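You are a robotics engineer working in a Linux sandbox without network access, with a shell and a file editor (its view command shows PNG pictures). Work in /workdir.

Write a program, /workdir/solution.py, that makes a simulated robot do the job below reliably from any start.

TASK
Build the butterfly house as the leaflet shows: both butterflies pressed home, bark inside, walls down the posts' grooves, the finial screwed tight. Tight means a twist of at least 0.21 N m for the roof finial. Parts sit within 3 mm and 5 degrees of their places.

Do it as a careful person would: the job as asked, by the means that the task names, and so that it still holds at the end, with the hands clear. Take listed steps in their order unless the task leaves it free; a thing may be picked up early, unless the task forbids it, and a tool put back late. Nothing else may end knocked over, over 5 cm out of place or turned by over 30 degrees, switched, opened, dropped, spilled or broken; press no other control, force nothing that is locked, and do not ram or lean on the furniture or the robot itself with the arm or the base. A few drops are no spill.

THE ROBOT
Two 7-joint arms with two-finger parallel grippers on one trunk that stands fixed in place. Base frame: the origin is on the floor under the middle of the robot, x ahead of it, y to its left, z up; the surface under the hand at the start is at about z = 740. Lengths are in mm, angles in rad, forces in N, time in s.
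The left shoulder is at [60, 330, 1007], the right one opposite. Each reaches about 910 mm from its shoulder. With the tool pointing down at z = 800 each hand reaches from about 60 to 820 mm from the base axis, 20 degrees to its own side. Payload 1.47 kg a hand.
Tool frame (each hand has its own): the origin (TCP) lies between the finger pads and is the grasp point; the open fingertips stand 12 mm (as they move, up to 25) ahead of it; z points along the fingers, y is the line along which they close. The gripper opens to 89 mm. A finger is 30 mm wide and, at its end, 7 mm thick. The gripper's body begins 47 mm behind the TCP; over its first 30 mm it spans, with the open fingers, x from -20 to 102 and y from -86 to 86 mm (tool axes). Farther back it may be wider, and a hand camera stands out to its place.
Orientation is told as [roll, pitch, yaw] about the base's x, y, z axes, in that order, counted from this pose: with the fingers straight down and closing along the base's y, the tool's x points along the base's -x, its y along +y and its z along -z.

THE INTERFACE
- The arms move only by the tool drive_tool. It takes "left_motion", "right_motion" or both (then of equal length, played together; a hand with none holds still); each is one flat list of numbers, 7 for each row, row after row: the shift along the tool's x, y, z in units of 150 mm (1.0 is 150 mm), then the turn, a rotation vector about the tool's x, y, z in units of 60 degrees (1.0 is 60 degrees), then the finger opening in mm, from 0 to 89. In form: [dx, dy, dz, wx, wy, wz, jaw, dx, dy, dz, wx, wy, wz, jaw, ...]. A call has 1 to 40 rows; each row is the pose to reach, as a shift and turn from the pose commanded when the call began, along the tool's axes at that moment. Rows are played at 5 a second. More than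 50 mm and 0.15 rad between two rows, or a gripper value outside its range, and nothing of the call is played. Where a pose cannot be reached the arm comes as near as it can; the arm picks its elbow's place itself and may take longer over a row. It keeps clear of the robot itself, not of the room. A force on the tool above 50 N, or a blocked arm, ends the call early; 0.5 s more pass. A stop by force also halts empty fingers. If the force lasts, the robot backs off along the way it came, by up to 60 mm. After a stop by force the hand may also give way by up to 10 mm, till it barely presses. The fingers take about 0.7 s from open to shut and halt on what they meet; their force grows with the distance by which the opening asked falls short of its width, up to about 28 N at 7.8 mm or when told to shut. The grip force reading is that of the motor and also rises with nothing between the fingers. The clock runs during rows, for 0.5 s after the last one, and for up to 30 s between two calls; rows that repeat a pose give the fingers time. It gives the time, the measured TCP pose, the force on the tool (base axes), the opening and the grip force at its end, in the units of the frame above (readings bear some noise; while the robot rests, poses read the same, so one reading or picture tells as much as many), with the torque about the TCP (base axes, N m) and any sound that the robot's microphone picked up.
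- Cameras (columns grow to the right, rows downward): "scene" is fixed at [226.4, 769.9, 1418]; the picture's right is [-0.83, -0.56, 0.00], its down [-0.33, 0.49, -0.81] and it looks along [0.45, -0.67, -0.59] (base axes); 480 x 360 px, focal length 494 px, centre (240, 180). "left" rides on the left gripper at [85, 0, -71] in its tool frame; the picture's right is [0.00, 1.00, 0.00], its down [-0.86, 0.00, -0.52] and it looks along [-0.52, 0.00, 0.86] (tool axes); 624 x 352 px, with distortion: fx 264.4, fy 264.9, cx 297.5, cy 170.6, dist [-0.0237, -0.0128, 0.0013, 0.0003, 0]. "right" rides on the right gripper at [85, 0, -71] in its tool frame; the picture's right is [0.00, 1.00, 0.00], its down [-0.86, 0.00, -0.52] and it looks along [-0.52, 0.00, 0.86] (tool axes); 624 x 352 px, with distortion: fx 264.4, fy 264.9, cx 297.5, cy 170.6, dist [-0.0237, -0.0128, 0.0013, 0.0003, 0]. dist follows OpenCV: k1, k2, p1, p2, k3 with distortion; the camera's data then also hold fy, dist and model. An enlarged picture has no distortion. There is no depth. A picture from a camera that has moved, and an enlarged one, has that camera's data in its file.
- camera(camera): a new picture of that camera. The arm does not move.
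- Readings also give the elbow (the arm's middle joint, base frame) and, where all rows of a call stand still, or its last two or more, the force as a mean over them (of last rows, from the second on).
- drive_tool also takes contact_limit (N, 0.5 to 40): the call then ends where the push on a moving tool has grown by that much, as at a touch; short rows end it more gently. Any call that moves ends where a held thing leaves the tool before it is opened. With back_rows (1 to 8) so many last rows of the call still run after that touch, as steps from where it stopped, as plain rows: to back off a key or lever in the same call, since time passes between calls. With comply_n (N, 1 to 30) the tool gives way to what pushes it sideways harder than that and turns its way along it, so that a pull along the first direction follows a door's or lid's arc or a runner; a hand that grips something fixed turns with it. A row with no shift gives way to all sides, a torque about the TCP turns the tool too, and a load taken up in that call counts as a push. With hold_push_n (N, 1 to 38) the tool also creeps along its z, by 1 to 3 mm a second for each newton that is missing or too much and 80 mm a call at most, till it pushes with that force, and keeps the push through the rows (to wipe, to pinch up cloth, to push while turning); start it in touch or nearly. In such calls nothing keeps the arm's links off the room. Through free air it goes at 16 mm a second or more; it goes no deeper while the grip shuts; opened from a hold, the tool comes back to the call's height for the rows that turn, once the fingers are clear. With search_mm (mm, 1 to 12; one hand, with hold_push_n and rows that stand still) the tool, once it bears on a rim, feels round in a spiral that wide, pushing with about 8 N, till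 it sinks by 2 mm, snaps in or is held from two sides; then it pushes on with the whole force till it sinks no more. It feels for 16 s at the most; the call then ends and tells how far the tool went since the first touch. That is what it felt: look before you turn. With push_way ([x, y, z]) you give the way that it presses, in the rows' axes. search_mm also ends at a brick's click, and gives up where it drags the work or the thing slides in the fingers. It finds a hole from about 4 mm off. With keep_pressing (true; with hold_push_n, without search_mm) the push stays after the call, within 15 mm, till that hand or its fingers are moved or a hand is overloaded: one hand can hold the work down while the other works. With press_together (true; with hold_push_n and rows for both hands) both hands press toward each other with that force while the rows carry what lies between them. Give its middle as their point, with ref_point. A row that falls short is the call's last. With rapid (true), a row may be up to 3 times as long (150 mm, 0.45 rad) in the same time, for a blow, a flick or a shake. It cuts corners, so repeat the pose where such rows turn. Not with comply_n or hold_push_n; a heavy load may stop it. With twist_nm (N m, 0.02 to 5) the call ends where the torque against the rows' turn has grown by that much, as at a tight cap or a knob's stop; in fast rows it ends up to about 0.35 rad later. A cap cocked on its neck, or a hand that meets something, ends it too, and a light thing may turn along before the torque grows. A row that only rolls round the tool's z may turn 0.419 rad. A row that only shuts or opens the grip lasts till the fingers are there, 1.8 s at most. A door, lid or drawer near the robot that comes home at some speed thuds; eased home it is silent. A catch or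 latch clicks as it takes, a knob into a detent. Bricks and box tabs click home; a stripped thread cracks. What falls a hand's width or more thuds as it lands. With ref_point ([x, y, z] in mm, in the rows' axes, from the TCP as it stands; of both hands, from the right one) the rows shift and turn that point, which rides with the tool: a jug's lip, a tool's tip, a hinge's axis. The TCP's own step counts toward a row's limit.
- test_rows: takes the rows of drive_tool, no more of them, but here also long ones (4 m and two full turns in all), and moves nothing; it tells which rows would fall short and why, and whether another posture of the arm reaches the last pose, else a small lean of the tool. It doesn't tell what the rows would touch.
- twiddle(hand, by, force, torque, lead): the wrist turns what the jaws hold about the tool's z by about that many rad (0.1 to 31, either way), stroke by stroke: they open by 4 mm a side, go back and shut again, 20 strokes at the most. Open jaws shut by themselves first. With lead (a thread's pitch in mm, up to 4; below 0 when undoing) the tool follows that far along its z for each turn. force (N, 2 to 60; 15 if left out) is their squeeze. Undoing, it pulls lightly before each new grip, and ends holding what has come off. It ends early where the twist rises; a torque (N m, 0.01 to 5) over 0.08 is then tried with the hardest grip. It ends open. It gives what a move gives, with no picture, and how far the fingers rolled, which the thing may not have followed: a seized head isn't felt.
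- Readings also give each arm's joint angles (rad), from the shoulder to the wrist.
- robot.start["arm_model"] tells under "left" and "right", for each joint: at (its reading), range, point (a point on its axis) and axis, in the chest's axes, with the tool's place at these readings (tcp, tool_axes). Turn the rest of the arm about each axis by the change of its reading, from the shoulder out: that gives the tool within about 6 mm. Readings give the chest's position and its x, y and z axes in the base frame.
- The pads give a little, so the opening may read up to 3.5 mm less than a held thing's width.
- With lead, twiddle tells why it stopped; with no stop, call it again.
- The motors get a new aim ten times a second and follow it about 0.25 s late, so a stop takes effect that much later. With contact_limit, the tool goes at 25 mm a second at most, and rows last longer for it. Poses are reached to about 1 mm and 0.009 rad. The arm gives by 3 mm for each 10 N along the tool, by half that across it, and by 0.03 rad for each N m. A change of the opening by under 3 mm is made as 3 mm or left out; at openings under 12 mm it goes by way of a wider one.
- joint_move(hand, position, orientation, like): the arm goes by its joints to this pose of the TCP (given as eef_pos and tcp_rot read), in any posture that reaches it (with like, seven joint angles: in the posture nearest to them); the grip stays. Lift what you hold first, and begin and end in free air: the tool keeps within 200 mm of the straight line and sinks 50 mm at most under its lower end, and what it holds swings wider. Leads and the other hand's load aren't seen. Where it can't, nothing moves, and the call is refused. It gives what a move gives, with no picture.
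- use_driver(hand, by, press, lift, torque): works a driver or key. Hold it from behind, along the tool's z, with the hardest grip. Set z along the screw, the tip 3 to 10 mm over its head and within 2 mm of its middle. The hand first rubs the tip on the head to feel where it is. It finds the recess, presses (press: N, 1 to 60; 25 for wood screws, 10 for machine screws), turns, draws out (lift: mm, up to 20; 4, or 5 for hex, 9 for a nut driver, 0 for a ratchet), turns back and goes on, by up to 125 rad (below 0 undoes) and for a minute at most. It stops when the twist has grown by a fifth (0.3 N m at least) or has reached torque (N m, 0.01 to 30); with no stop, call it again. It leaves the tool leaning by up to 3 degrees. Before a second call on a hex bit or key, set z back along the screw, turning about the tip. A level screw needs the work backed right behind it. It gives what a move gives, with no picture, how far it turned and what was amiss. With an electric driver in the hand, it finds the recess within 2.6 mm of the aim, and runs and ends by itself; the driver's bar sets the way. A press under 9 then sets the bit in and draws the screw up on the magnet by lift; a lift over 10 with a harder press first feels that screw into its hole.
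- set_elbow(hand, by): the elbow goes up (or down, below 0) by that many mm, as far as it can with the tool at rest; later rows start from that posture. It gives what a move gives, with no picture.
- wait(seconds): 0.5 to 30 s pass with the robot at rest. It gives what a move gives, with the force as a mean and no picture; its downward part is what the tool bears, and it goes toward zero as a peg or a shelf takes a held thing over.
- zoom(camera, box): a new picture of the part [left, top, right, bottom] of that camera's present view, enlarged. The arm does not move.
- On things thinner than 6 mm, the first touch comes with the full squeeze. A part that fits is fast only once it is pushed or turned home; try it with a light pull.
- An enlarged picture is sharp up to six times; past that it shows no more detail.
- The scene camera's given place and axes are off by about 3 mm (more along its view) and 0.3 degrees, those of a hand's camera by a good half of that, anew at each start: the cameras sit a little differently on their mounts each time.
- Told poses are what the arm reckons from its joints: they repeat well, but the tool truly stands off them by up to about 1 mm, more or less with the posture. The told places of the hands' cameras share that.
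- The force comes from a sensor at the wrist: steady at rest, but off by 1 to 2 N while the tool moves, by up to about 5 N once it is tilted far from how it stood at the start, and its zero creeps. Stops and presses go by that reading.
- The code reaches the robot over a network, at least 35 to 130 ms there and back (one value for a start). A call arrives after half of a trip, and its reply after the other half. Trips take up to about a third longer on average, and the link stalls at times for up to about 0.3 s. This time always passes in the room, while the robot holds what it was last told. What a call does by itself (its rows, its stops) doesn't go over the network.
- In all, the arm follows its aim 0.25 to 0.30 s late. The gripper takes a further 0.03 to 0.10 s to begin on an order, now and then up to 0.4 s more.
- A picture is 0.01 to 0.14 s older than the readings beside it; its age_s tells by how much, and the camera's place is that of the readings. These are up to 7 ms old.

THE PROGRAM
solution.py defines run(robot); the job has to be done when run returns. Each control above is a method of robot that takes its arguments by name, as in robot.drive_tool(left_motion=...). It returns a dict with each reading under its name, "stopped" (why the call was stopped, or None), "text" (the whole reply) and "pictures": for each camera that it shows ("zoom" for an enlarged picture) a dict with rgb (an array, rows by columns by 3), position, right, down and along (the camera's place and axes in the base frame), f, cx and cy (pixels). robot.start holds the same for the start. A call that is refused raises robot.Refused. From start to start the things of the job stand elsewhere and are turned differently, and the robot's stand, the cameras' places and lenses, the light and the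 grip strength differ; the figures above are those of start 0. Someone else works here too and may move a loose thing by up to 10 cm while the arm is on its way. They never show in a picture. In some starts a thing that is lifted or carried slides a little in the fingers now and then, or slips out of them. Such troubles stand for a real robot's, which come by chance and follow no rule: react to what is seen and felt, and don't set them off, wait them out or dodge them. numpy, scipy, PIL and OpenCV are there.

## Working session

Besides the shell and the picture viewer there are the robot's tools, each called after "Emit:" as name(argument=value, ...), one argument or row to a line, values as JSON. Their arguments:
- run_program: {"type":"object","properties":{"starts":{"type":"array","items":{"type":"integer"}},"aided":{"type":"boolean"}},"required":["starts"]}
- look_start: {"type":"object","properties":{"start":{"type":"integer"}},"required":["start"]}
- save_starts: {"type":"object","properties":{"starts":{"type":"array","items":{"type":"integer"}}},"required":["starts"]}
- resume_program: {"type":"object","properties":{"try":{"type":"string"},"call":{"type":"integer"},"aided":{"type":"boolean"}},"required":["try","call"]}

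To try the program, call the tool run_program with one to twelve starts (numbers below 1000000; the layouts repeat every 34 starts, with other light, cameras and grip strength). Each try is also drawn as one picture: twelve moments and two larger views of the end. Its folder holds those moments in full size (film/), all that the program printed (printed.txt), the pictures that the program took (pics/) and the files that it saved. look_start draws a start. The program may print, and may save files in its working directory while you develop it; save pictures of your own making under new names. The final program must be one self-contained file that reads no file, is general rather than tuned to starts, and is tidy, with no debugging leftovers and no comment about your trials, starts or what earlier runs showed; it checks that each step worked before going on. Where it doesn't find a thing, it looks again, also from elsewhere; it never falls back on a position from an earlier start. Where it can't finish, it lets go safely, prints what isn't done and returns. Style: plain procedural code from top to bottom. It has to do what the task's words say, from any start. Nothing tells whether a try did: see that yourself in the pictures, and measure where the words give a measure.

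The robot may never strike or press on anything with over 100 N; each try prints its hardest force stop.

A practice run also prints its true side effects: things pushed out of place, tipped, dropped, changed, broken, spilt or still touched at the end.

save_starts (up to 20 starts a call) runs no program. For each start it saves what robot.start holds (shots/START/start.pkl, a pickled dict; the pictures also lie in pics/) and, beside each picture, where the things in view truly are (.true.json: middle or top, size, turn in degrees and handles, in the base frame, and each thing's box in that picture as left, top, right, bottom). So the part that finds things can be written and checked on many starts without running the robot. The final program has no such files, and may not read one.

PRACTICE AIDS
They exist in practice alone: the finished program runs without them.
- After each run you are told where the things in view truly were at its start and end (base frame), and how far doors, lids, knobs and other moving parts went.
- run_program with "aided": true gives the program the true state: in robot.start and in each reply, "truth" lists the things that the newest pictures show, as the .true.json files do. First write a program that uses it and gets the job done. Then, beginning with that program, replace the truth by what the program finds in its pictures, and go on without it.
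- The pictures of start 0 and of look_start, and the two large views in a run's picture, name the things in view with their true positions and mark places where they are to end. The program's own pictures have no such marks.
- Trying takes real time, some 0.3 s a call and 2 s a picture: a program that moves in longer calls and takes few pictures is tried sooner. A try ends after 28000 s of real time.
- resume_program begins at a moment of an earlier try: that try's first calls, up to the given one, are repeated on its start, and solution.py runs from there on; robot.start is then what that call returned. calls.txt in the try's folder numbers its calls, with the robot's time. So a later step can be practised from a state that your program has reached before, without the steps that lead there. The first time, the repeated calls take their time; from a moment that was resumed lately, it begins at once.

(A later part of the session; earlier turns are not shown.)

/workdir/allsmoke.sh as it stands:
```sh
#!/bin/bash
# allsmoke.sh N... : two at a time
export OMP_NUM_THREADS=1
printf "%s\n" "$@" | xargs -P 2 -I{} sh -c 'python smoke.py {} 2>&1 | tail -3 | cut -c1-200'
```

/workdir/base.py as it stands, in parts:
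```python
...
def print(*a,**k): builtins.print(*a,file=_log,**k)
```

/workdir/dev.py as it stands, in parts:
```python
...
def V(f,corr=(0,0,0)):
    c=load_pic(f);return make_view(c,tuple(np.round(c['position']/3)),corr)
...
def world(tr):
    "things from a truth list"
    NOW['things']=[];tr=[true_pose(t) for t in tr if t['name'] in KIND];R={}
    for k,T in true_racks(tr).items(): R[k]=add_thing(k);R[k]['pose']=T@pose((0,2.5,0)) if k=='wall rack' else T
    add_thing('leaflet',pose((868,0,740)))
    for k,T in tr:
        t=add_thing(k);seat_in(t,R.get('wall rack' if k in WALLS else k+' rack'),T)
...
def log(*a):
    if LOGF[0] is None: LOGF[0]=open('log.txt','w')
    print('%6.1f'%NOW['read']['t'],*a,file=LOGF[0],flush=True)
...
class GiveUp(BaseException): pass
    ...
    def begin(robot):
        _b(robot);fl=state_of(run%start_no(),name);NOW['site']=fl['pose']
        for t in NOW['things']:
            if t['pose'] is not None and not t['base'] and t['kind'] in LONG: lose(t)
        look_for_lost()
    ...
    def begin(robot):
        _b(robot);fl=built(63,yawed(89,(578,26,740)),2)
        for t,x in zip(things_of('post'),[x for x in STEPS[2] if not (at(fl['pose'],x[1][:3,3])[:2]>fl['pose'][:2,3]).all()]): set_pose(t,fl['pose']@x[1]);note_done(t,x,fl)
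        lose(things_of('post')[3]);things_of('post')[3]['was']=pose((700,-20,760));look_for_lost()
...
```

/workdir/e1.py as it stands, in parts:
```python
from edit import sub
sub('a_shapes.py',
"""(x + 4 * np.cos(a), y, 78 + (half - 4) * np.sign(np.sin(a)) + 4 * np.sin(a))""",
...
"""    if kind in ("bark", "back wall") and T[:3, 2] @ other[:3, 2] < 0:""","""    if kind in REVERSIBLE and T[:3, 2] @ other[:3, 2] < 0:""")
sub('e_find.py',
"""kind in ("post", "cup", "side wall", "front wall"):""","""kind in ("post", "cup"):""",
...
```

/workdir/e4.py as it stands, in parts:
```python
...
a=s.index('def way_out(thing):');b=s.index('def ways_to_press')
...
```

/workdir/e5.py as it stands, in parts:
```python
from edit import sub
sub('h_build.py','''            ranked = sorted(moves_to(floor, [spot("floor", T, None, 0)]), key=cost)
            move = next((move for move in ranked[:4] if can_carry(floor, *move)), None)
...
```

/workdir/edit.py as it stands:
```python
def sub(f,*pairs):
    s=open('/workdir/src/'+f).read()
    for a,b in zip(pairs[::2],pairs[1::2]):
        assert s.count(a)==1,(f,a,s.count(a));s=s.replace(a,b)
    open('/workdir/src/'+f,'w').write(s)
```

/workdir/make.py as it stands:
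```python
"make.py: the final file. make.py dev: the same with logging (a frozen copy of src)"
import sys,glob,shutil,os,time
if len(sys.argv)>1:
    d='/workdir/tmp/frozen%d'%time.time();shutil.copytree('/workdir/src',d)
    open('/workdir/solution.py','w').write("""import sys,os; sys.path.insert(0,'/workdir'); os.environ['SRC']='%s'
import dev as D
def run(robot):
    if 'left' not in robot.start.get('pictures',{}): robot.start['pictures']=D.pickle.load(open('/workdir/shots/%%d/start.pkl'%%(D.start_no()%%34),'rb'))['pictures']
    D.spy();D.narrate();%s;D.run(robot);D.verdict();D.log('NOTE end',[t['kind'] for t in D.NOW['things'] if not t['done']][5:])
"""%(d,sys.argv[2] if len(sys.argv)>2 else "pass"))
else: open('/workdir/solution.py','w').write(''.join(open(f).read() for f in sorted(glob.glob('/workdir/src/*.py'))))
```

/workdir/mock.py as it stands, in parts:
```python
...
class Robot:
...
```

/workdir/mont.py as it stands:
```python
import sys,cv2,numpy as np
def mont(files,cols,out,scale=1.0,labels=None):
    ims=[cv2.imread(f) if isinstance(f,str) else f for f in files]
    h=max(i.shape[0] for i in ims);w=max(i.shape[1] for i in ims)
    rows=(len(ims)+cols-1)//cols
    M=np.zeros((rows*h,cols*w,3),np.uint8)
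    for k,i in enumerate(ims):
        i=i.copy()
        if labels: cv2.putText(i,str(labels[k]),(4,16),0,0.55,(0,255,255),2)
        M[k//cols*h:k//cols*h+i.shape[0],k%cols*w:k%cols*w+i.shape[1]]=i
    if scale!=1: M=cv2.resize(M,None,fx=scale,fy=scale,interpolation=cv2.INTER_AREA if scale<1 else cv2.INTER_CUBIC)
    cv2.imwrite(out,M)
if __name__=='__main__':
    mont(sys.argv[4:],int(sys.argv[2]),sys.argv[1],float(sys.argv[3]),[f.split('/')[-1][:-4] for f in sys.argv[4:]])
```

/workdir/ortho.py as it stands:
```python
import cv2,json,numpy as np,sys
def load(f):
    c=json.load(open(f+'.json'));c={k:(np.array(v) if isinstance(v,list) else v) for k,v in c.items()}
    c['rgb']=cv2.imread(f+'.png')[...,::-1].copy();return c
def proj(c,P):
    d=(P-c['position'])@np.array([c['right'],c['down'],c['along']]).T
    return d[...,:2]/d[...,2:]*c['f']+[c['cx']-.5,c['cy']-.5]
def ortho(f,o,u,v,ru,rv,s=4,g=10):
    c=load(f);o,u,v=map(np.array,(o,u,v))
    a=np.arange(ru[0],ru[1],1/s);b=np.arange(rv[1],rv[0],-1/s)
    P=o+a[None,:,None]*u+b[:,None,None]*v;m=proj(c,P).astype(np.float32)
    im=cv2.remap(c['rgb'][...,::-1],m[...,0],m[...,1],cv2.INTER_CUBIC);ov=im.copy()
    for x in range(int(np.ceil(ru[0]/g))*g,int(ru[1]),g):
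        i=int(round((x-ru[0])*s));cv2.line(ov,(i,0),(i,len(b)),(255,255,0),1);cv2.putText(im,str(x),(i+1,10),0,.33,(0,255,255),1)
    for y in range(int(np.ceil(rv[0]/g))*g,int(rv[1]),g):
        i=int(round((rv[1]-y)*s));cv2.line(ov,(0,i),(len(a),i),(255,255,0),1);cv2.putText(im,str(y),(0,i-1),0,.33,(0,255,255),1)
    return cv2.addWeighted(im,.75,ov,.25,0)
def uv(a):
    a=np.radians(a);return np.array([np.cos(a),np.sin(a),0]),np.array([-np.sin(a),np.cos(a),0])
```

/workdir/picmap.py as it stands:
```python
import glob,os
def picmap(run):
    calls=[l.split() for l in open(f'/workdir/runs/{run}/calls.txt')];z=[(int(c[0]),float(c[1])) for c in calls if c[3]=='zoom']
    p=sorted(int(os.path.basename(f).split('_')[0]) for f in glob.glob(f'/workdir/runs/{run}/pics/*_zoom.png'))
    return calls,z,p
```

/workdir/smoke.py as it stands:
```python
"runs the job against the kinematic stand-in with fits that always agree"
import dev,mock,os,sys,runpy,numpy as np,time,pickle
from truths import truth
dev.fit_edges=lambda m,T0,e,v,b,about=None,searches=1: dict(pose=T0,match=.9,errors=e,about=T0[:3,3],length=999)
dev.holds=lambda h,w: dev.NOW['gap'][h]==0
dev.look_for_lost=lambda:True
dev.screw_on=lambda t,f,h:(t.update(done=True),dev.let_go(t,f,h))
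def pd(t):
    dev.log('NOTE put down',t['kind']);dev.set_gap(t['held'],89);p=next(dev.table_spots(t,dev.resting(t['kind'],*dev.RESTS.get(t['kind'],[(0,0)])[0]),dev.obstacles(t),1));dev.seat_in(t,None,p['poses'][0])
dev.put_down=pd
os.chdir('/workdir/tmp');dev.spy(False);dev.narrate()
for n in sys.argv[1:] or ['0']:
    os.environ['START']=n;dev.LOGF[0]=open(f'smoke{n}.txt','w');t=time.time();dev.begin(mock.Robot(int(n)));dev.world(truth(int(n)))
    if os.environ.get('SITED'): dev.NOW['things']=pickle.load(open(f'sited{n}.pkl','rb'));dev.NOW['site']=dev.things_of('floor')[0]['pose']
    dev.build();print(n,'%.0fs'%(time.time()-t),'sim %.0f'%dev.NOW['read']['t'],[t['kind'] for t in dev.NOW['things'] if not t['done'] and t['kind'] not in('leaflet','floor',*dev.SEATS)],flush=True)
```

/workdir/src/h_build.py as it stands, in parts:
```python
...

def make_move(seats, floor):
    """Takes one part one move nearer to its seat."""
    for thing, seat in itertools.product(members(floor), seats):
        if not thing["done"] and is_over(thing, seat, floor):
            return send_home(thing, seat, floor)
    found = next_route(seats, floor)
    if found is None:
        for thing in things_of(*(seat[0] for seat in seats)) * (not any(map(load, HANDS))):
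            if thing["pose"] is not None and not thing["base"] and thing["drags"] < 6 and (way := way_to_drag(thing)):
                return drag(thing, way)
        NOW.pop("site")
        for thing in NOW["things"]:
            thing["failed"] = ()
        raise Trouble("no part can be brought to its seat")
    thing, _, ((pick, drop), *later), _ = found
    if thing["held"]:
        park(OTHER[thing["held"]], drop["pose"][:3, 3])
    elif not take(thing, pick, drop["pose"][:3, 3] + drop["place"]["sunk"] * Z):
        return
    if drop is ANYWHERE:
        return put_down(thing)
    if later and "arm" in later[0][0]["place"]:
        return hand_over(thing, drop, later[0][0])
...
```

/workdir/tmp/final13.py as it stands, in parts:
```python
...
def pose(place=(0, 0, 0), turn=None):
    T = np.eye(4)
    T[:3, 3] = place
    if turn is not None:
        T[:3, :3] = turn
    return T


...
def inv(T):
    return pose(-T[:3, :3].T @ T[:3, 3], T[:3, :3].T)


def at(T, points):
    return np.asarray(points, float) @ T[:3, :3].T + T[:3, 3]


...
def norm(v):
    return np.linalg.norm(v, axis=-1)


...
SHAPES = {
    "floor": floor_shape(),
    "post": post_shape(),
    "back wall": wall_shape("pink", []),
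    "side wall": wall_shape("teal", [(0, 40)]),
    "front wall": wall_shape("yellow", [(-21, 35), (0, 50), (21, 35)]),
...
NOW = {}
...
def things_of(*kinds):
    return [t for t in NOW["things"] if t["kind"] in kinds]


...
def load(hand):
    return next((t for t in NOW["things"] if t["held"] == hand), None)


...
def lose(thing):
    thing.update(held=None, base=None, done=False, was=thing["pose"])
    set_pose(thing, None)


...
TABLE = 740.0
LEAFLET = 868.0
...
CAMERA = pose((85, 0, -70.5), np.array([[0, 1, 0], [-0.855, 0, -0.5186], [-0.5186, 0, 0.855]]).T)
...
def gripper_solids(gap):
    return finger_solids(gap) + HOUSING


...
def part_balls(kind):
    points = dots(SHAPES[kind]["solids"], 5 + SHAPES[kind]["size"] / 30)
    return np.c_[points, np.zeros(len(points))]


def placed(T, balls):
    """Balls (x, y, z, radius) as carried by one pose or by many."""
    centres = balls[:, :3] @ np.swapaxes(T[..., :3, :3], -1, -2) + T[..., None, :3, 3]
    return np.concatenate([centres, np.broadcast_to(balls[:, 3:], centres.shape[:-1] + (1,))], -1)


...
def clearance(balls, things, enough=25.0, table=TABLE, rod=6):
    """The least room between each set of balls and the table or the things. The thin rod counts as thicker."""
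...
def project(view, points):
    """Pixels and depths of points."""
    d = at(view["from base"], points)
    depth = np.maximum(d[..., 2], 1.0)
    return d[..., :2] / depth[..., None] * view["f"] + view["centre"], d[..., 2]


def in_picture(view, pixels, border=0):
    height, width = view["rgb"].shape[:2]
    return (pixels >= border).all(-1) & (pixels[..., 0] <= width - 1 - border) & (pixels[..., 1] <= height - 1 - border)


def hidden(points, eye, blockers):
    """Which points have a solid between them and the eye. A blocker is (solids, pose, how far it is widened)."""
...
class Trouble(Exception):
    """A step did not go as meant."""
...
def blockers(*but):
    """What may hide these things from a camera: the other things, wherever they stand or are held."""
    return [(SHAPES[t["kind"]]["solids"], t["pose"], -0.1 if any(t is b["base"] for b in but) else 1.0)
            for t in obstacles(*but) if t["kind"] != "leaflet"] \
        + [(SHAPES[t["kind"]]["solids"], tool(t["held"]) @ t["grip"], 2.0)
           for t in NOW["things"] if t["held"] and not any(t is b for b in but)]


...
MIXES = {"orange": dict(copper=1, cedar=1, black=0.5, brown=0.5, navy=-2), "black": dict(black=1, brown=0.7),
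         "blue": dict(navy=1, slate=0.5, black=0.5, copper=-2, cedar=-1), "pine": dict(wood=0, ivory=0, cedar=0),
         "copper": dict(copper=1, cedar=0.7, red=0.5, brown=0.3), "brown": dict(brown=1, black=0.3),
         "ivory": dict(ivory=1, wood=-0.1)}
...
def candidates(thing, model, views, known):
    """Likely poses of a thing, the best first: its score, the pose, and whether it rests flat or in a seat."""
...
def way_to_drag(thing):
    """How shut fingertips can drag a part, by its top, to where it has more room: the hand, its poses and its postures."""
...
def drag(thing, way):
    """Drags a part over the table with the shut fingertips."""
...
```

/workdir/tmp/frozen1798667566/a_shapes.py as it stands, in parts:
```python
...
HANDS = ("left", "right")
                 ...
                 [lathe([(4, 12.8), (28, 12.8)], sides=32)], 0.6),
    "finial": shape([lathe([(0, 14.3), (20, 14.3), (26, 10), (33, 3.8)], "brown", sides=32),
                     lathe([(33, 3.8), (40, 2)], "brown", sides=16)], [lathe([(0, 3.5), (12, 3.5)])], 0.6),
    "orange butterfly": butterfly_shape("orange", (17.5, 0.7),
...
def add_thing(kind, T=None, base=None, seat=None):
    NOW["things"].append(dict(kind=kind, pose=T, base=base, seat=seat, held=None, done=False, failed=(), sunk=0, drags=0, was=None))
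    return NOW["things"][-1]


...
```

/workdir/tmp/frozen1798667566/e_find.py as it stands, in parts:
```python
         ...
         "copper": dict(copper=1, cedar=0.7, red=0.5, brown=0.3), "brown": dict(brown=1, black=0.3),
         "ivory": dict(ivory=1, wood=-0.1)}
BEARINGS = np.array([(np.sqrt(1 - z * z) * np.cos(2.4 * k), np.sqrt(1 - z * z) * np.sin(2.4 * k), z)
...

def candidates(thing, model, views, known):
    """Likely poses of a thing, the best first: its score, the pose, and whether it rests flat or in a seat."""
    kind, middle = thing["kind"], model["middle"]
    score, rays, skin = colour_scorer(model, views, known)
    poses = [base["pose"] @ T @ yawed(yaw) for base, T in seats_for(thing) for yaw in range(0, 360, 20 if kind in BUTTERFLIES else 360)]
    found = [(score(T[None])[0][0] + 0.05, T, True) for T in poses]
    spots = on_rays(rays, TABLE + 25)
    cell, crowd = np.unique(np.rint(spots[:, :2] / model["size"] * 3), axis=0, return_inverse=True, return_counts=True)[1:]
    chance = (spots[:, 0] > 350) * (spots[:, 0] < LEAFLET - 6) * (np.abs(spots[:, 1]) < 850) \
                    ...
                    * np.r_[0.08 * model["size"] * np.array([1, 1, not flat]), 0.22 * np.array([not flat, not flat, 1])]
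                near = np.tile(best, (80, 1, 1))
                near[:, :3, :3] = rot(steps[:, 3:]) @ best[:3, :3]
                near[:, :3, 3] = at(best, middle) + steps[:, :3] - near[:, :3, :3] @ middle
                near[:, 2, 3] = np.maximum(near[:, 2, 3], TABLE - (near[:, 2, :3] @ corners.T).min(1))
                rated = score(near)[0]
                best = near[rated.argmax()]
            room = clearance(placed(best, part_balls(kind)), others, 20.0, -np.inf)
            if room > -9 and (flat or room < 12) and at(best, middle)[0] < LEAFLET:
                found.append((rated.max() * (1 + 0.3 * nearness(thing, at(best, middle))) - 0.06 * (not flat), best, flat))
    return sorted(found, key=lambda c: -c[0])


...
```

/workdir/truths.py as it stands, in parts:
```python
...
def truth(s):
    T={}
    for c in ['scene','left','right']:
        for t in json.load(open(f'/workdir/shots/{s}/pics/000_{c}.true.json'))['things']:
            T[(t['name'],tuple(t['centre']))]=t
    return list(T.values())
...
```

```bash
cd /workdir; cat truths.py | head -20; cat > t42.py <<'EOF'
import dev,mock,time,sys,glob,json
from dev import *
from picmap import picmap
from truths import truth
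dev.begin(mock.Robot(0))
def overviews(run):
    calls,z,p=picmap(run);o=[]
    for (n,t),k in zip(z,p):
        f=f'runs/{run}/pics/{k:03d}_zoom';j=json.load(open(f+'.json'))
        if abs(abs(j['position'][1])-230)<6 and abs(j['position'][2]-1251)<6 and 270<j['f']<345 and abs(j['cy']-(j['cy']))<1:
            v=V(f);U=pose(j['position'],np.array([j['right'],j['down'],j['along']]).T)@inv(CAMERA)
            v.update(hand='left' if j['position'][1]>0 else 'right',tool=U,gap=89,blockers=[(gripper_solids(89)[:-3],U,1.5)],call=n);o.append(v)
            if len(o)==2: break
    for view in o:
        bench=np.array(list(itertools.product(range(430,850,10),range(-550,550,10),[TABLE])));px=project(view,bench)[0]
        x,y=px[in_picture(view,px)&~hidden(bench,view['eye'],view['blockers'])].astype(int).T;NOW['wood'][view['hand']]=np.median(view['smooth'][y,x],axis=0)
    return o
runs=sorted(os.path.basename(d) for r in ('033','034','037') for d in glob.glob(f'runs/{r}_start*'))
if __name__=='__main__':
  for run in runs[int(sys.argv[1])::2]:
    s=int(run.split('start')[1]);world(truth(s%34));th=things_of('finial')[0];mid=at(th['pose'],SHAPES['finial']['middle']);lose(th);th['was']=None
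    vs=overviews(run);o=[]
    for mix in (dict(brown=1,black=.3),dict(brown=1,black=.3,cedar=.45),dict(brown=1,black=.3,cedar=.7)):
        MIXES['brown']=mix
        c=candidates(th,SHAPES['finial'],vs,blockers(th));d=[norm(at(T,SHAPES['finial']['middle'])-mid)<20 for _,T,_ in c]
        o.append('%.2f/%.2f'%(max([x[0] for x,k in zip(c,d) if k],default=-1),max([x[0] for x,k in zip(c,d) if not k],default=-1)))
    v=vs[1];x,y=project(v,mid[None])[0][0].round().astype(int);log=np.log((v['smooth'][y-3:y+4,x-3:x+4]+10)/(NOW['wood'][v['hand']]+10)).reshape(-1,3)
    print(s,*o,np.median(np.c_[log.mean(1),log[:,0]-log[:,1],log[:,1]-log[:,2]],0),flush=True)
EOF
export OMP_NUM_THREADS=1; python t42.py 0 > tmp/o0 2>&1 & python t42.py 1 > tmp/o1 2>&1; wait; sort -n tmp/o0 tmp/o1
```

```text
import json,glob
def truth(s):
    T={}
    for c in ['scene','left','right']:
        for t in json.load(open(f'/workdir/shots/{s}/pics/000_{c}.true.json'))['things']:
            T[(t['name'],tuple(t['centre']))]=t
    return list(T.values())
if __name__=='__main__':
  names=['floor','roof','finial','cup','orange','blue','bark']
  for s in range(34):
    T=truth(s)
    o=f'{s:2d} '
    for n in names:
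        for t in T:
            if (n in t['name'] and not (n=='roof' and 'finial' in t['name'])): o+=f"{n[:3]}({t['centre'][0]:.0f},{t['centre'][1]:.0f},{t['yaw']:.0f}{'' if t['tilt']==0 else ',t%d'%t['tilt']}) "
    print(o)
  for s in range(34):
    T=truth(s)
    o=f'{s:2d} '
    for n in ['post','back','side','front']:
46 0.29/0.16 0.39/0.34 0.43/0.40 [-0.75  0.19  0.08]
47 0.43/-0.25 0.59/-0.25 0.66/-0.25 [-0.89  0.24  0.12]
48 0.53/-0.58 0.67/-0.57 0.71/-0.57 [-0.75  0.2   0.04]
49 0.51/-0.65 0.71/0.31 0.78/-0.64 [-0.76  0.26  0.14]
50 0.40/-0.40 0.59/-0.40 0.66/-0.40 [-0.91  0.27  0.15]
51 0.72/-0.34 0.79/0.04 0.83/0.04 [-0.69  0.17  0.01]
52 0.58/-0.35 0.66/0.36 0.71/0.44 [-1.04  0.25  0.11]
53 0.59/-0.29 0.71/-0.05 0.75/-0.05 [-0.7   0.2   0.03]
54 0.42/0.17 0.61/0.38 0.67/0.43 [-0.62  0.17 -0.01]
55 0.40/-0.33 0.53/-0.33 0.60/-0.33 [-0.47  0.11 -0.  ]
56 0.13/0.17 0.29/0.15 0.34/0.16 [-1.01  0.26  0.18]
57 0.54/-0.34 0.72/-0.09 0.77/-0.09 [-0.55  0.13 -0.  ]
58 0.66/-0.34 0.78/-0.34 0.83/-0.34 [-0.77  0.22  0.05]
59 0.25/0.13 0.34/0.38 0.36/0.45 [-0.95  0.26  0.15]
60 0.56/-0.39 0.71/-0.36 0.76/-0.36 [-0.86  0.26  0.12]
61 0.36/-0.58 0.40/-0.58 0.42/-0.58 [-0.74  0.16  0.05]
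62 0.54/-0.68 0.68/-0.67 0.73/-0.67 [-0.61  0.17  0.03]
63 0.39/-0.69 0.45/-0.69 0.44/-0.69 [-0.72  0.18  0.03]
64 0.33/-0.66 0.38/0.34 0.42/0.38 [-0.82  0.2   0.08]
65 0.30/-0.79 0.39/-0.78 0.42/-0.78 [-0.97  0.26  0.15]
66 0.50/-0.29 0.64/-0.29 0.68/-0.29 [-0.81  0.24  0.1 ]
67 0.72/-0.38 0.79/-0.38 0.82/-0.38 [-0.69  0.19  0.03]
68 0.34/-0.16 0.37/-0.16 0.39/-0.16 [-1.06  0.22  0.14]
69 0.59/-0.43 0.74/-0.43 0.78/-0.43 [-0.45  0.12 -0.  ]
70 0.15/0.16 0.33/0.31 0.37/0.39 [-0.66  0.19  0.06]
71 0.57/-0.03 0.71/-0.00 0.77/-0.00 [-0.8   0.19  0.04]
72 0.35/0.14 0.39/-0.49 0.43/0.38 [-0.74  0.16 -0.01]
73 0.60/-0.28 0.73/-0.28 0.79/-0.28 [-0.79  0.24  0.08]
74 0.18/0.00 0.32/-0.34 0.36/-0.34 [-1.01  0.26  0.18]
75 0.52/-0.27 0.65/-0.27 0.70/-0.27 [-0.72  0.2   0.01]
76 0.32/0.11 0.51/-0.71 0.58/-0.71 [-0.99  0.26  0.15]
77 0.37/-0.46 0.42/-0.46 0.44/-0.46 [-0.87  0.21  0.08]
78 0.47/-0.56 0.62/-0.56 0.71/-0.56 [-0.54  0.17  0.01]
79 0.50/-0.42 0.62/0.24 0.66/-0.42 [-0.92  0.26  0.14]
```

```bash
cd /workdir; cat > e6.py <<'EOF'
from edit import sub
sub('a_shapes.py','(33, 3.8)], "brown", sides=32)','(33, 3.8)], "walnut", sides=32)','(40, 2)], "brown", sides=16)','(40, 2)], "walnut", sides=16)',
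'''    NOW["things"].append(dict(kind=kind, pose=T, base=base, seat=seat, held=None, done=False, failed=(), sunk=0, drags=0, was=None))''',
'''    NOW["things"].append(dict(kind=kind, pose=T, base=base, seat=seat, held=None, done=False, was=None,
                              failed=(), sunk=0, drags=0, stranded=0))''')
sub('e_find.py','''         "ivory": dict(ivory=1, wood=-0.1)}''','''         "walnut": dict(brown=1, cedar=0.45, black=0.3), "ivory": dict(ivory=1, wood=-0.1)}''',
'''def candidates(thing, model, views, known):''','''def sticks_in(kind, T, others):
    """Whether a good share of a part at this pose would lie inside other things."""
    return (clearance(placed(T, part_balls(kind))[:, None], others, 1.0, -np.inf, 0) < -3).mean() > 0.2


def candidates(thing, model, views, known):''',
'''            if room > -9 and (flat or room < 12) and at(best, middle)[0] < LEAFLET:''',
'''            if room > -9 and (flat or room < 12) and at(best, middle)[0] < LEAFLET and not sticks_in(kind, best, others):''')
sub('h_build.py','''        for thing in things_of(*(seat[0] for seat in seats)) * (not any(map(load, HANDS))):
            if thing["pose"] is not None and not thing["base"] and thing["drags"] < 6 and (way := way_to_drag(thing)):
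                return drag(thing, way)
        NOW.pop("site")
        for thing in NOW["things"]:
            thing["failed"] = ()
        raise Trouble("no part can be brought to its seat")
''','''        return get_unstuck(seats)
''','''def make_move(seats, floor):''','''def get_unstuck(seats):
    """Where no part has a route, one is dragged free. Else the floor's site is doubted, and then the parts' places."""
    loose = [t for t in things_of(*(seat[0] for seat in seats))
             if t["pose"] is not None and not t["base"] and not any(map(load, HANDS))]
    for thing in loose:
        if thing["drags"] < 6 and (way := way_to_drag(thing)):
            return drag(thing, way)
    NOW.pop("site")
    for thing in NOW["things"]:
        thing["failed"] = ()
    for thing in loose:
        thing["stranded"] += 1
        if thing["stranded"] % 3 == 0:
            lose(thing)
    raise Trouble("no part can be brought to its seat")


def make_move(seats, floor):''')
EOF
python e6.py; grep -n '"brown"\|walnut' src/*.py mock.py | cut -c1-170; export OMP_NUM_THREADS=1; python t41.py | grep -v "^  "; cat allcases.sh; sed -n 1,40p cases.py; ls runs/*/case_*.pkl | wc -l
```

```text
src/a_shapes.py:200:    "bark": shape([taper([(0, 18.5, 3.5), (2.5, 20, 5), (122.5, 20, 5), (125, 18.5, 3.5)], "brown")]),
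src/a_shapes.py:205:    "finial": shape([lathe([(0, 14.3), (20, 14.3), (26, 10), (33, 3.8)], "walnut", sides=32),
src/a_shapes.py:206:                     lathe([(33, 3.8), (40, 2)], "walnut", sides=16)], [lathe([(0, 3.5), (12, 3.5)])], 0.6),
src/e_find.py:10:         "brown": (-1.2, 0.17, 0.05, 0.4, 0.09, 0.07), "copper": (-0.6, 0.52, 0.45, 0.6, 0.17, 0.22),
src/e_find.py:16:         "copper": dict(copper=1, cedar=0.7, red=0.5, brown=0.3), "brown": dict(brown=1, black=0.3),
src/e_find.py:17:         "walnut": dict(brown=1, cedar=0.45, black=0.3), "ivory": dict(ivory=1, wood=-0.1)}
{'left': array([158.71, 134.74, 101.52], dtype=float32), 'right': array([190.63, 158.46, 120.7 ], dtype=float32)}
1349 [(0.58, [659, -233, 760], True), (0.58, [660, -239, 754], True), (0.57, [659, -233, 760], True), (0.57, [661, -240, 754], True), (0.56, [659, -233, 760], True), (0.55, [660, -237, 752], True)]
1397 [(0.63, [662, -236, 752], True), (0.61, [663, -235, 752], True), (0.59, [659, -233, 760], True), (0.58, [658, -233, 760], True), (0.58, [659, -234, 760], True), (0.57, [660, -233, 760], True)]
1404 [(0.38, [612, 24, 794], False), (0.34, [663, -235, 760], True), (0.33, [659, -230, 752], True), (0.31, [665, -241, 754], True), (0.3, [665, -240, 752], True), (0.24, [670, -241, 752], True)]
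export OMP_NUM_THREADS=1; (python cases.py start1/ start15 start28 start29 start30 > tmp/ca.txt 2>&1 & python cases.py start31 start33 start7 > tmp/cb.txt 2>&1; wait); cat tmp/ca.txt tmp/cb.txt | cut -c1-190
"offline replay of saved drop cases: python cases.py [pattern]"
import dev as D,mock,pickle,glob,sys,time,numpy as np,cv2,os
class CaseRobot(mock.Robot):
    def __init__(s,f):
        s.c=c=pickle.load(open(f,'rb'));n=int(f.split('start')[1].split('/')[0]);super().__init__(n%34);s.r.update(c['read']);s.zooms=0
        for h in D.HANDS:
            for v in c['tiles'][h]: v['rgb']=cv2.imdecode(v['jpg'],1)
    def out(s,**k): return dict(s.r,**k)
    def zoom(s,camera,box):
        s.zooms+=1;vs=s.c['tiles'][camera];C=D.inv(vs[0]['from base']);pos=C[:3,3]-C[:3,:3]@s.c['now']['mount'][camera]
        pic=lambda rgb,f,cc:s.out(pictures=dict(zoom=dict(rgb=rgb,position=pos,right=C[:3,0],down=C[:3,1],along=C[:3,2],f=f,cx=cc[0],cy=cc[1])))
        if tuple(box)==(45,0,555,288): return pic(vs[0]['rgb'],vs[0]['f'],vs[0]['centre']+.5)
        c=(np.reshape(box,(2,2))-(297.5,170.6))/264.4;u=c.copy()
        for _ in range(8): r2=(u**2).sum(1,keepdims=True);u=c/(1-.0237*r2-.0128*r2**2)
        f=min(624/(u[1,0]-u[0,0]),350/(u[1,1]-u[0,1]));cc=np.array([312,175])-u.mean(0)*f
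        xy=(np.stack(np.meshgrid(np.arange(624)+.5,np.arange(350)+.5),-1)-cc)/f;im=np.zeros((350,624,3),np.uint8)
        for v in vs:
            px=xy*v['f']+v['centre'];ok=D.in_picture(v,px,1);src=v['rgb'] if v['f']<1.5*f else cv2.GaussianBlur(v['rgb'],(0,0),.4*v['f']/f)
            im[ok]=cv2.remap(src,px.astype(np.float32),None,cv2.INTER_CUBIC)[ok]
        return pic(im,f,cc)
def open_case(f):
    r=CaseRobot(f);D.begin(r);D.NOW['read'].update(r.c['read']);D.NOW.update(r.c['now']);D.restore(r.c['things']);return r
def true_of(r,thing):
    "the true entry that no other known thing accounts for"
    k=thing['kind'];m=D.SHAPES[k]['middle'];others=[D.at(t['pose'],m) for t in D.things_of(k) if t is not thing and t['pose'] is not None]
    c=[t for t in r.c['truth'] if D.KIND.get(t['name'])==k and all(D.norm(o-t['centre'])>12 for o in others)]
    return c[0] if c else None
FILES=lambda p:sorted(f for f in glob.glob('/workdir/runs/*/case_*.pkl') if any(q in f for q in p or ['']))
name=lambda f:f.split('runs/')[1].replace('_start','/').replace('/case','').replace('.pkl','')
if __name__=='__main__':
    _bf=D.fit_spot;seen=[]
    def bf(*a):
        b=_bf(*a);seen.append(b);b['pure']=D.colour_scorer(a[1],a[3][:a[4]],a[5])[0](b['pose'][None])[1][0];return b
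    D.fit_spot=bf;D.RNG=np.random.default_rng(int(os.environ.get('SEED',0)))
    for f in FILES(sys.argv[1:]):
        r=open_case(f);views=[D.overview(h) for h in D.HANDS]
        for th in D.lost():
            if th['kind'] in D.SEATS: continue
            t0=time.time();seen.clear();tr=true_of(r,th);D.find(th,views,*([0] if D.find.__code__.co_argcount>2 else []));m=D.SHAPES[th['kind']]['middle']
            err=lambda T:D.norm(D.at(T,m)-tr['centre']) if tr else -1
25
```

```bash
cd /workdir; export OMP_NUM_THREADS=1; sed -n 40,60p cases.py; grep -n "def restore" -A8 dev.py; time (SRC=/workdir/tmp/src_bak13 timeout 500 python cases.py > tmp/ca.txt 2>&1 & timeout 500 python cases.py > tmp/cb.txt 2>&1; wait); echo OLD; cut -c1-100 tmp/ca.txt; echo NEW; cut -c1-100 tmp/cb.txt
```

```text
            err=lambda T:D.norm(D.at(T,m)-tr['centre']) if tr else -1
            print(name(f),th['kind'],tr and (np.round(tr['centre']).astype(int).tolist(),tr['tilt']),'NOT FOUND' if th['pose'] is None else 'err %.1f tilt %.0f'%(err(th['pose']),np.degrees(np.arccos(th['pose'][2,2]))),' '.join('(m%.2f p%.2f e%.0f)'%(b['match'],b['pure'],err(b['pose'])) for b in seen),'%.0fs'%(time.time()-t0),flush=True)
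            if th['pose'] is not None: pickle.dump(th['pose'],open(f.replace('case_','found_%s_'%th['kind'].replace(' ','')),'wb'))
204:def restore(snap):
205-    NOW['things']=[dict(t) for t in snap]
206-    for t in NOW['things']: t['base']=None if t['base'] is None else NOW['things'][t['base']]
207-def save_case(tag):
208-    tiles={}
209-    for h in HANDS:
210-        tiles[h]=[]
211-        for x0,y0,w,hh in [(45,0,510,288)]+[(x,y,178,100) for x in (0,149,298,446) for y in (0,84,168,252)]:
212-            v=take_view(h,(x0,y0,x0+w,y0+hh));tiles[h].append(dict(jpg=cv2.imencode('.jpg',v['rgb'],[1,95])[1],**{k:v[k] for k in('f','centre','eye','from base')}))
OLD
026/1_1 cup ([571, -129, 754], 0) err 2.1 tilt 1 (m0.72 p0.53 e2) 3s
026/1_2 bark ([592, -61, 803], 0) err 1.0 tilt 0 (m0.81 p0.71 e1) 4s
026/1_3 bark ([492, 53, 755], 98) err 1.8 tilt 98 (m0.78 p0.69 e2) 9s
026/15_1 orange butterfly ([554, -612, 752], 73) err 3.6 tilt 73 (m0.80 p0.66 e4) 3s
026/15_2 post ([451, 181, 750], 90) err 0.7 tilt 90 (m0.88 p0.54 e1) 7s
026/15_3 back wall ([469, -118, 791], 99) err 1.2 tilt 81 (m0.88 p0.76 e1) 4s
026/28_1 cup ([863, -42, 754], 0) err 1.5 tilt 0 (m0.82 p0.51 e2) 3s
026/28_2 bark ([-185, -387, 8], 90) NOT FOUND (m0.34 p0.14 e1037) (m0.29 p-0.06 e1049) (m0.23 p0.07 
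026/28_3 post ([543, -58, 767], 101) err 3.1 tilt 102 (m0.97 p0.77 e3) 7s
026/28_4 side wall ([682, 187, 811], 47) err 1.3 tilt 133 (m0.83 p0.85 e1) 3s
026/28_5 back wall ([566, 419, 743], 90) err 2.1 tilt 90 (m0.89 p0.92 e2) 2s
026/29_1 floor ([591, 3, 862], 0) err 0.8 tilt 0 (m0.92 p0.90 e1) 3s
026/29_2 orange butterfly ([681, -287, 752], 80) err 2.6 tilt 80 (m0.76 p0.31 e3) 2s
026/29_3 blue butterfly ([441, -551, 752], 80) err 1.3 tilt 80 (m0.74 p0.66 e1) 3s
026/30_1 cup ([514, -99, 754], 0) err 3.4 tilt 1 (m0.79 p0.67 e3) 3s
026/30_2 blue butterfly ([427, -76, 752], 73) err 2.7 tilt 73 (m0.75 p0.24 e3) 6s
026/30_3 side wall ([494, 154, 763], 90) err 1.9 tilt 90 (m0.90 p0.80 e2) 4s
026/31_1 blue butterfly ([454, -331, 752], 73) err 5.1 tilt 73 (m0.74 p0.22 e5) 3s
026/31_2 bark ([614, -121, 758], 90) err 1.8 tilt 90 (m0.76 p0.77 e2) 7s
026/33_1 bark ([459, -175, 759], 103) err 2.2 tilt 103 (m0.78 p0.66 e2) 8s
026/33_2 post ([600, 418, 750], 90) err 69.6 tilt 36 (m0.73 p0.83 e70) 7s
026/33_3 post ([600, 418, 750], 90) NOT FOUND (m0.77 p0.12 e248) (m0.13 p0.22 e118) 16s
026/7_1 blue butterfly ([674, 13, 752], 73) err 2.9 tilt 73 (m0.70 p0.29 e3) 9s
026/7_2 bark ([586, -94, 802], 0) err 1.2 tilt 0 (m0.72 p0.72 e1) 8s
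026/7_3 post ([492, 266, 829], 0) err 3.4 tilt 0 (m0.47 p0.53 e91) (m0.71 p0.13 e99) (m0.80 p0.67 e3
NEW
026/1_1 cup ([571, -129, 754], 0) err 2.1 tilt 1 (m0.72 p0.53 e2) 3s
026/1_2 bark ([592, -61, 803], 0) err 1.0 tilt 0 (m0.81 p0.71 e1) 3s
026/1_3 bark ([492, 53, 755], 98) err 1.8 tilt 98 (m0.78 p0.69 e2) 9s
026/15_1 orange butterfly ([554, -612, 752], 73) err 3.6 tilt 73 (m0.80 p0.66 e4) 3s
026/15_2 post ([451, 181, 750], 90) err 0.7 tilt 90 (m0.88 p0.54 e1) 7s
026/15_3 back wall ([469, -118, 791], 99) err 1.2 tilt 81 (m0.88 p0.76 e1) 4s
026/28_1 cup ([863, -42, 754], 0) err 1.5 tilt 0 (m0.82 p0.51 e2) 3s
026/28_2 bark ([-185, -387, 8], 90) NOT FOUND (m0.34 p0.14 e1037) (m0.29 p-0.06 e1049) (m0.23 p0.07 
026/28_3 post ([543, -58, 767], 101) err 3.1 tilt 102 (m0.97 p0.77 e3) 7s
026/28_4 side wall ([682, 187, 811], 47) err 1.3 tilt 133 (m0.83 p0.85 e1) 3s
026/28_5 back wall ([566, 419, 743], 90) err 2.1 tilt 90 (m0.89 p0.92 e2) 2s
026/29_1 floor ([591, 3, 862], 0) err 0.8 tilt 0 (m0.92 p0.90 e1) 3s
026/29_2 orange butterfly ([681, -287, 752], 80) err 2.6 tilt 80 (m0.76 p0.31 e3) 2s
026/29_3 blue butterfly ([441, -551, 752], 80) err 1.3 tilt 80 (m0.74 p0.66 e1) 3s
026/30_1 cup ([514, -99, 754], 0) err 3.4 tilt 1 (m0.79 p0.67 e3) 4s
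026/30_2 blue butterfly ([427, -76, 752], 73) err 2.7 tilt 73 (m0.75 p0.24 e3) 6s
026/30_3 side wall ([494, 154, 763], 90) err 1.9 tilt 90 (m0.90 p0.80 e2) 4s
026/31_1 blue butterfly ([454, -331, 752], 73) err 5.1 tilt 73 (m0.74 p0.22 e5) 3s
026/31_2 bark ([614, -121, 758], 90) err 1.8 tilt 90 (m0.76 p0.77 e2) 7s
026/33_1 bark ([459, -175, 759], 103) err 2.3 tilt 103 (m0.78 p0.66 e2) 7s
026/33_2 post ([600, 418, 750], 90) err 6.3 tilt 90 (m0.84 p0.87 e6) 5s
026/33_3 post ([600, 418, 750], 90) NOT FOUND (m0.41 p0.12 e249) (m0.20 p0.19 e117) (m0.71 p0.18 e24
026/7_1 blue butterfly ([674, 13, 752], 73) err 2.9 tilt 73 (m0.70 p0.28 e3) 4s
026/7_2 bark ([586, -94, 802], 0) err 1.2 tilt 0 (m0.73 p0.73 e1) 7s
026/7_3 post ([492, 266, 829], 0) err 2.2 tilt 0 (m0.65 p0.09 e96) (m0.88 p0.68 e2) 14s
real	2m43.375s
user	5m6.823s
sys	0m4.330s
```

```bash
cd /workdir; export OMP_NUM_THREADS=1; cat > t43.py <<'EOF'
from t42 import *
ims=[]
for run in runs:
    s=int(run.split('start')[1])
    if s not in (46,49,52,54,59,64,70,79): continue
    world(truth(s%34));th=things_of('finial')[0];mid=at(th['pose'],SHAPES['finial']['middle']);lose(th);th['was']=None
    vs=overviews(run);c=candidates(th,SHAPES['finial'],vs,blockers(th));o=[]
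    for sc,T,f in c:
        m=at(T,SHAPES['finial']['middle'])
        if sc>.08 and all(norm(m-q)>17 for _,q in o): o.append((sc,m))
    print(s,mid.round(),[(round(float(a),2),b.round().astype(int).tolist()) for a,b in o])
    v=vs[1];im=v['rgb'][...,::-1].copy()
    for sc,m in o: cv2.circle(im,tuple(project(v,m[None])[0][0].round().astype(int)),16,(0,255,0) if norm(m-mid)<20 else (0,0,255),1)
    ims.append(cv2.resize(im,None,fx=.64,fy=.64,interpolation=cv2.INTER_AREA))
cv2.imwrite('tmp/a.png',np.vstack([np.hstack(ims[:4]),np.hstack(ims[4:])]))
EOF
python t43.py; bash allsmoke.sh 0 12
```

```text
46 [ 716. -401.  754.] [(0.39, [718, -400, 754]), (0.34, [853, -263, 752]), (0.31, [853, -250, 765])]
49 [ 813. -154.  754.] [(0.7, [813, -152, 754])]
52 [586. -21. 754.] [(0.68, [578, -10, 752]), (0.36, [839, -159, 752])]
54 [ 751. -272.  754.] [(0.61, [751, -268, 760]), (0.37, [854, -269, 754])]
59 [ 715. -355.  754.] [(0.38, [841, -230, 752]), (0.36, [844, -251, 752]), (0.34, [715, -353, 754])]
64 [ 809. -438.  754.] [(0.38, [808, -438, 754]), (0.3, [866, -241, 752])]
70 [ 596. -526.  754.] [(0.3, [591, -536, 752]), (0.27, [858, -194, 752])]
79 [533. -59. 754.] [(0.63, [532, -59, 760])]
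0 38s sim 488 []
12 60s sim 499 []
```

View /workdir/tmp/a.png

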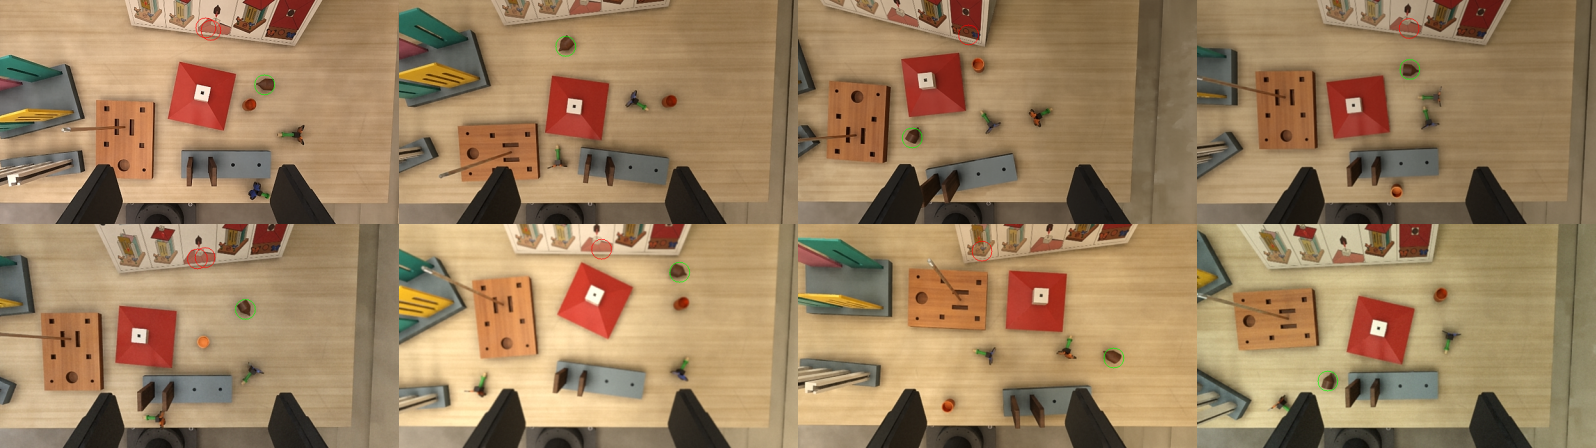

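```bash
cd /workdir; python make.py; cp solution.py tmp/final14.py; rm -rf tmp/src_bak14; cp -r src tmp/src_bak14; python -m py_compile solution.py && wc -l solution.py; diff tmp/final13.py solution.py | grep -c '^[<>]'
```

```text
2690 solution.py
41
```

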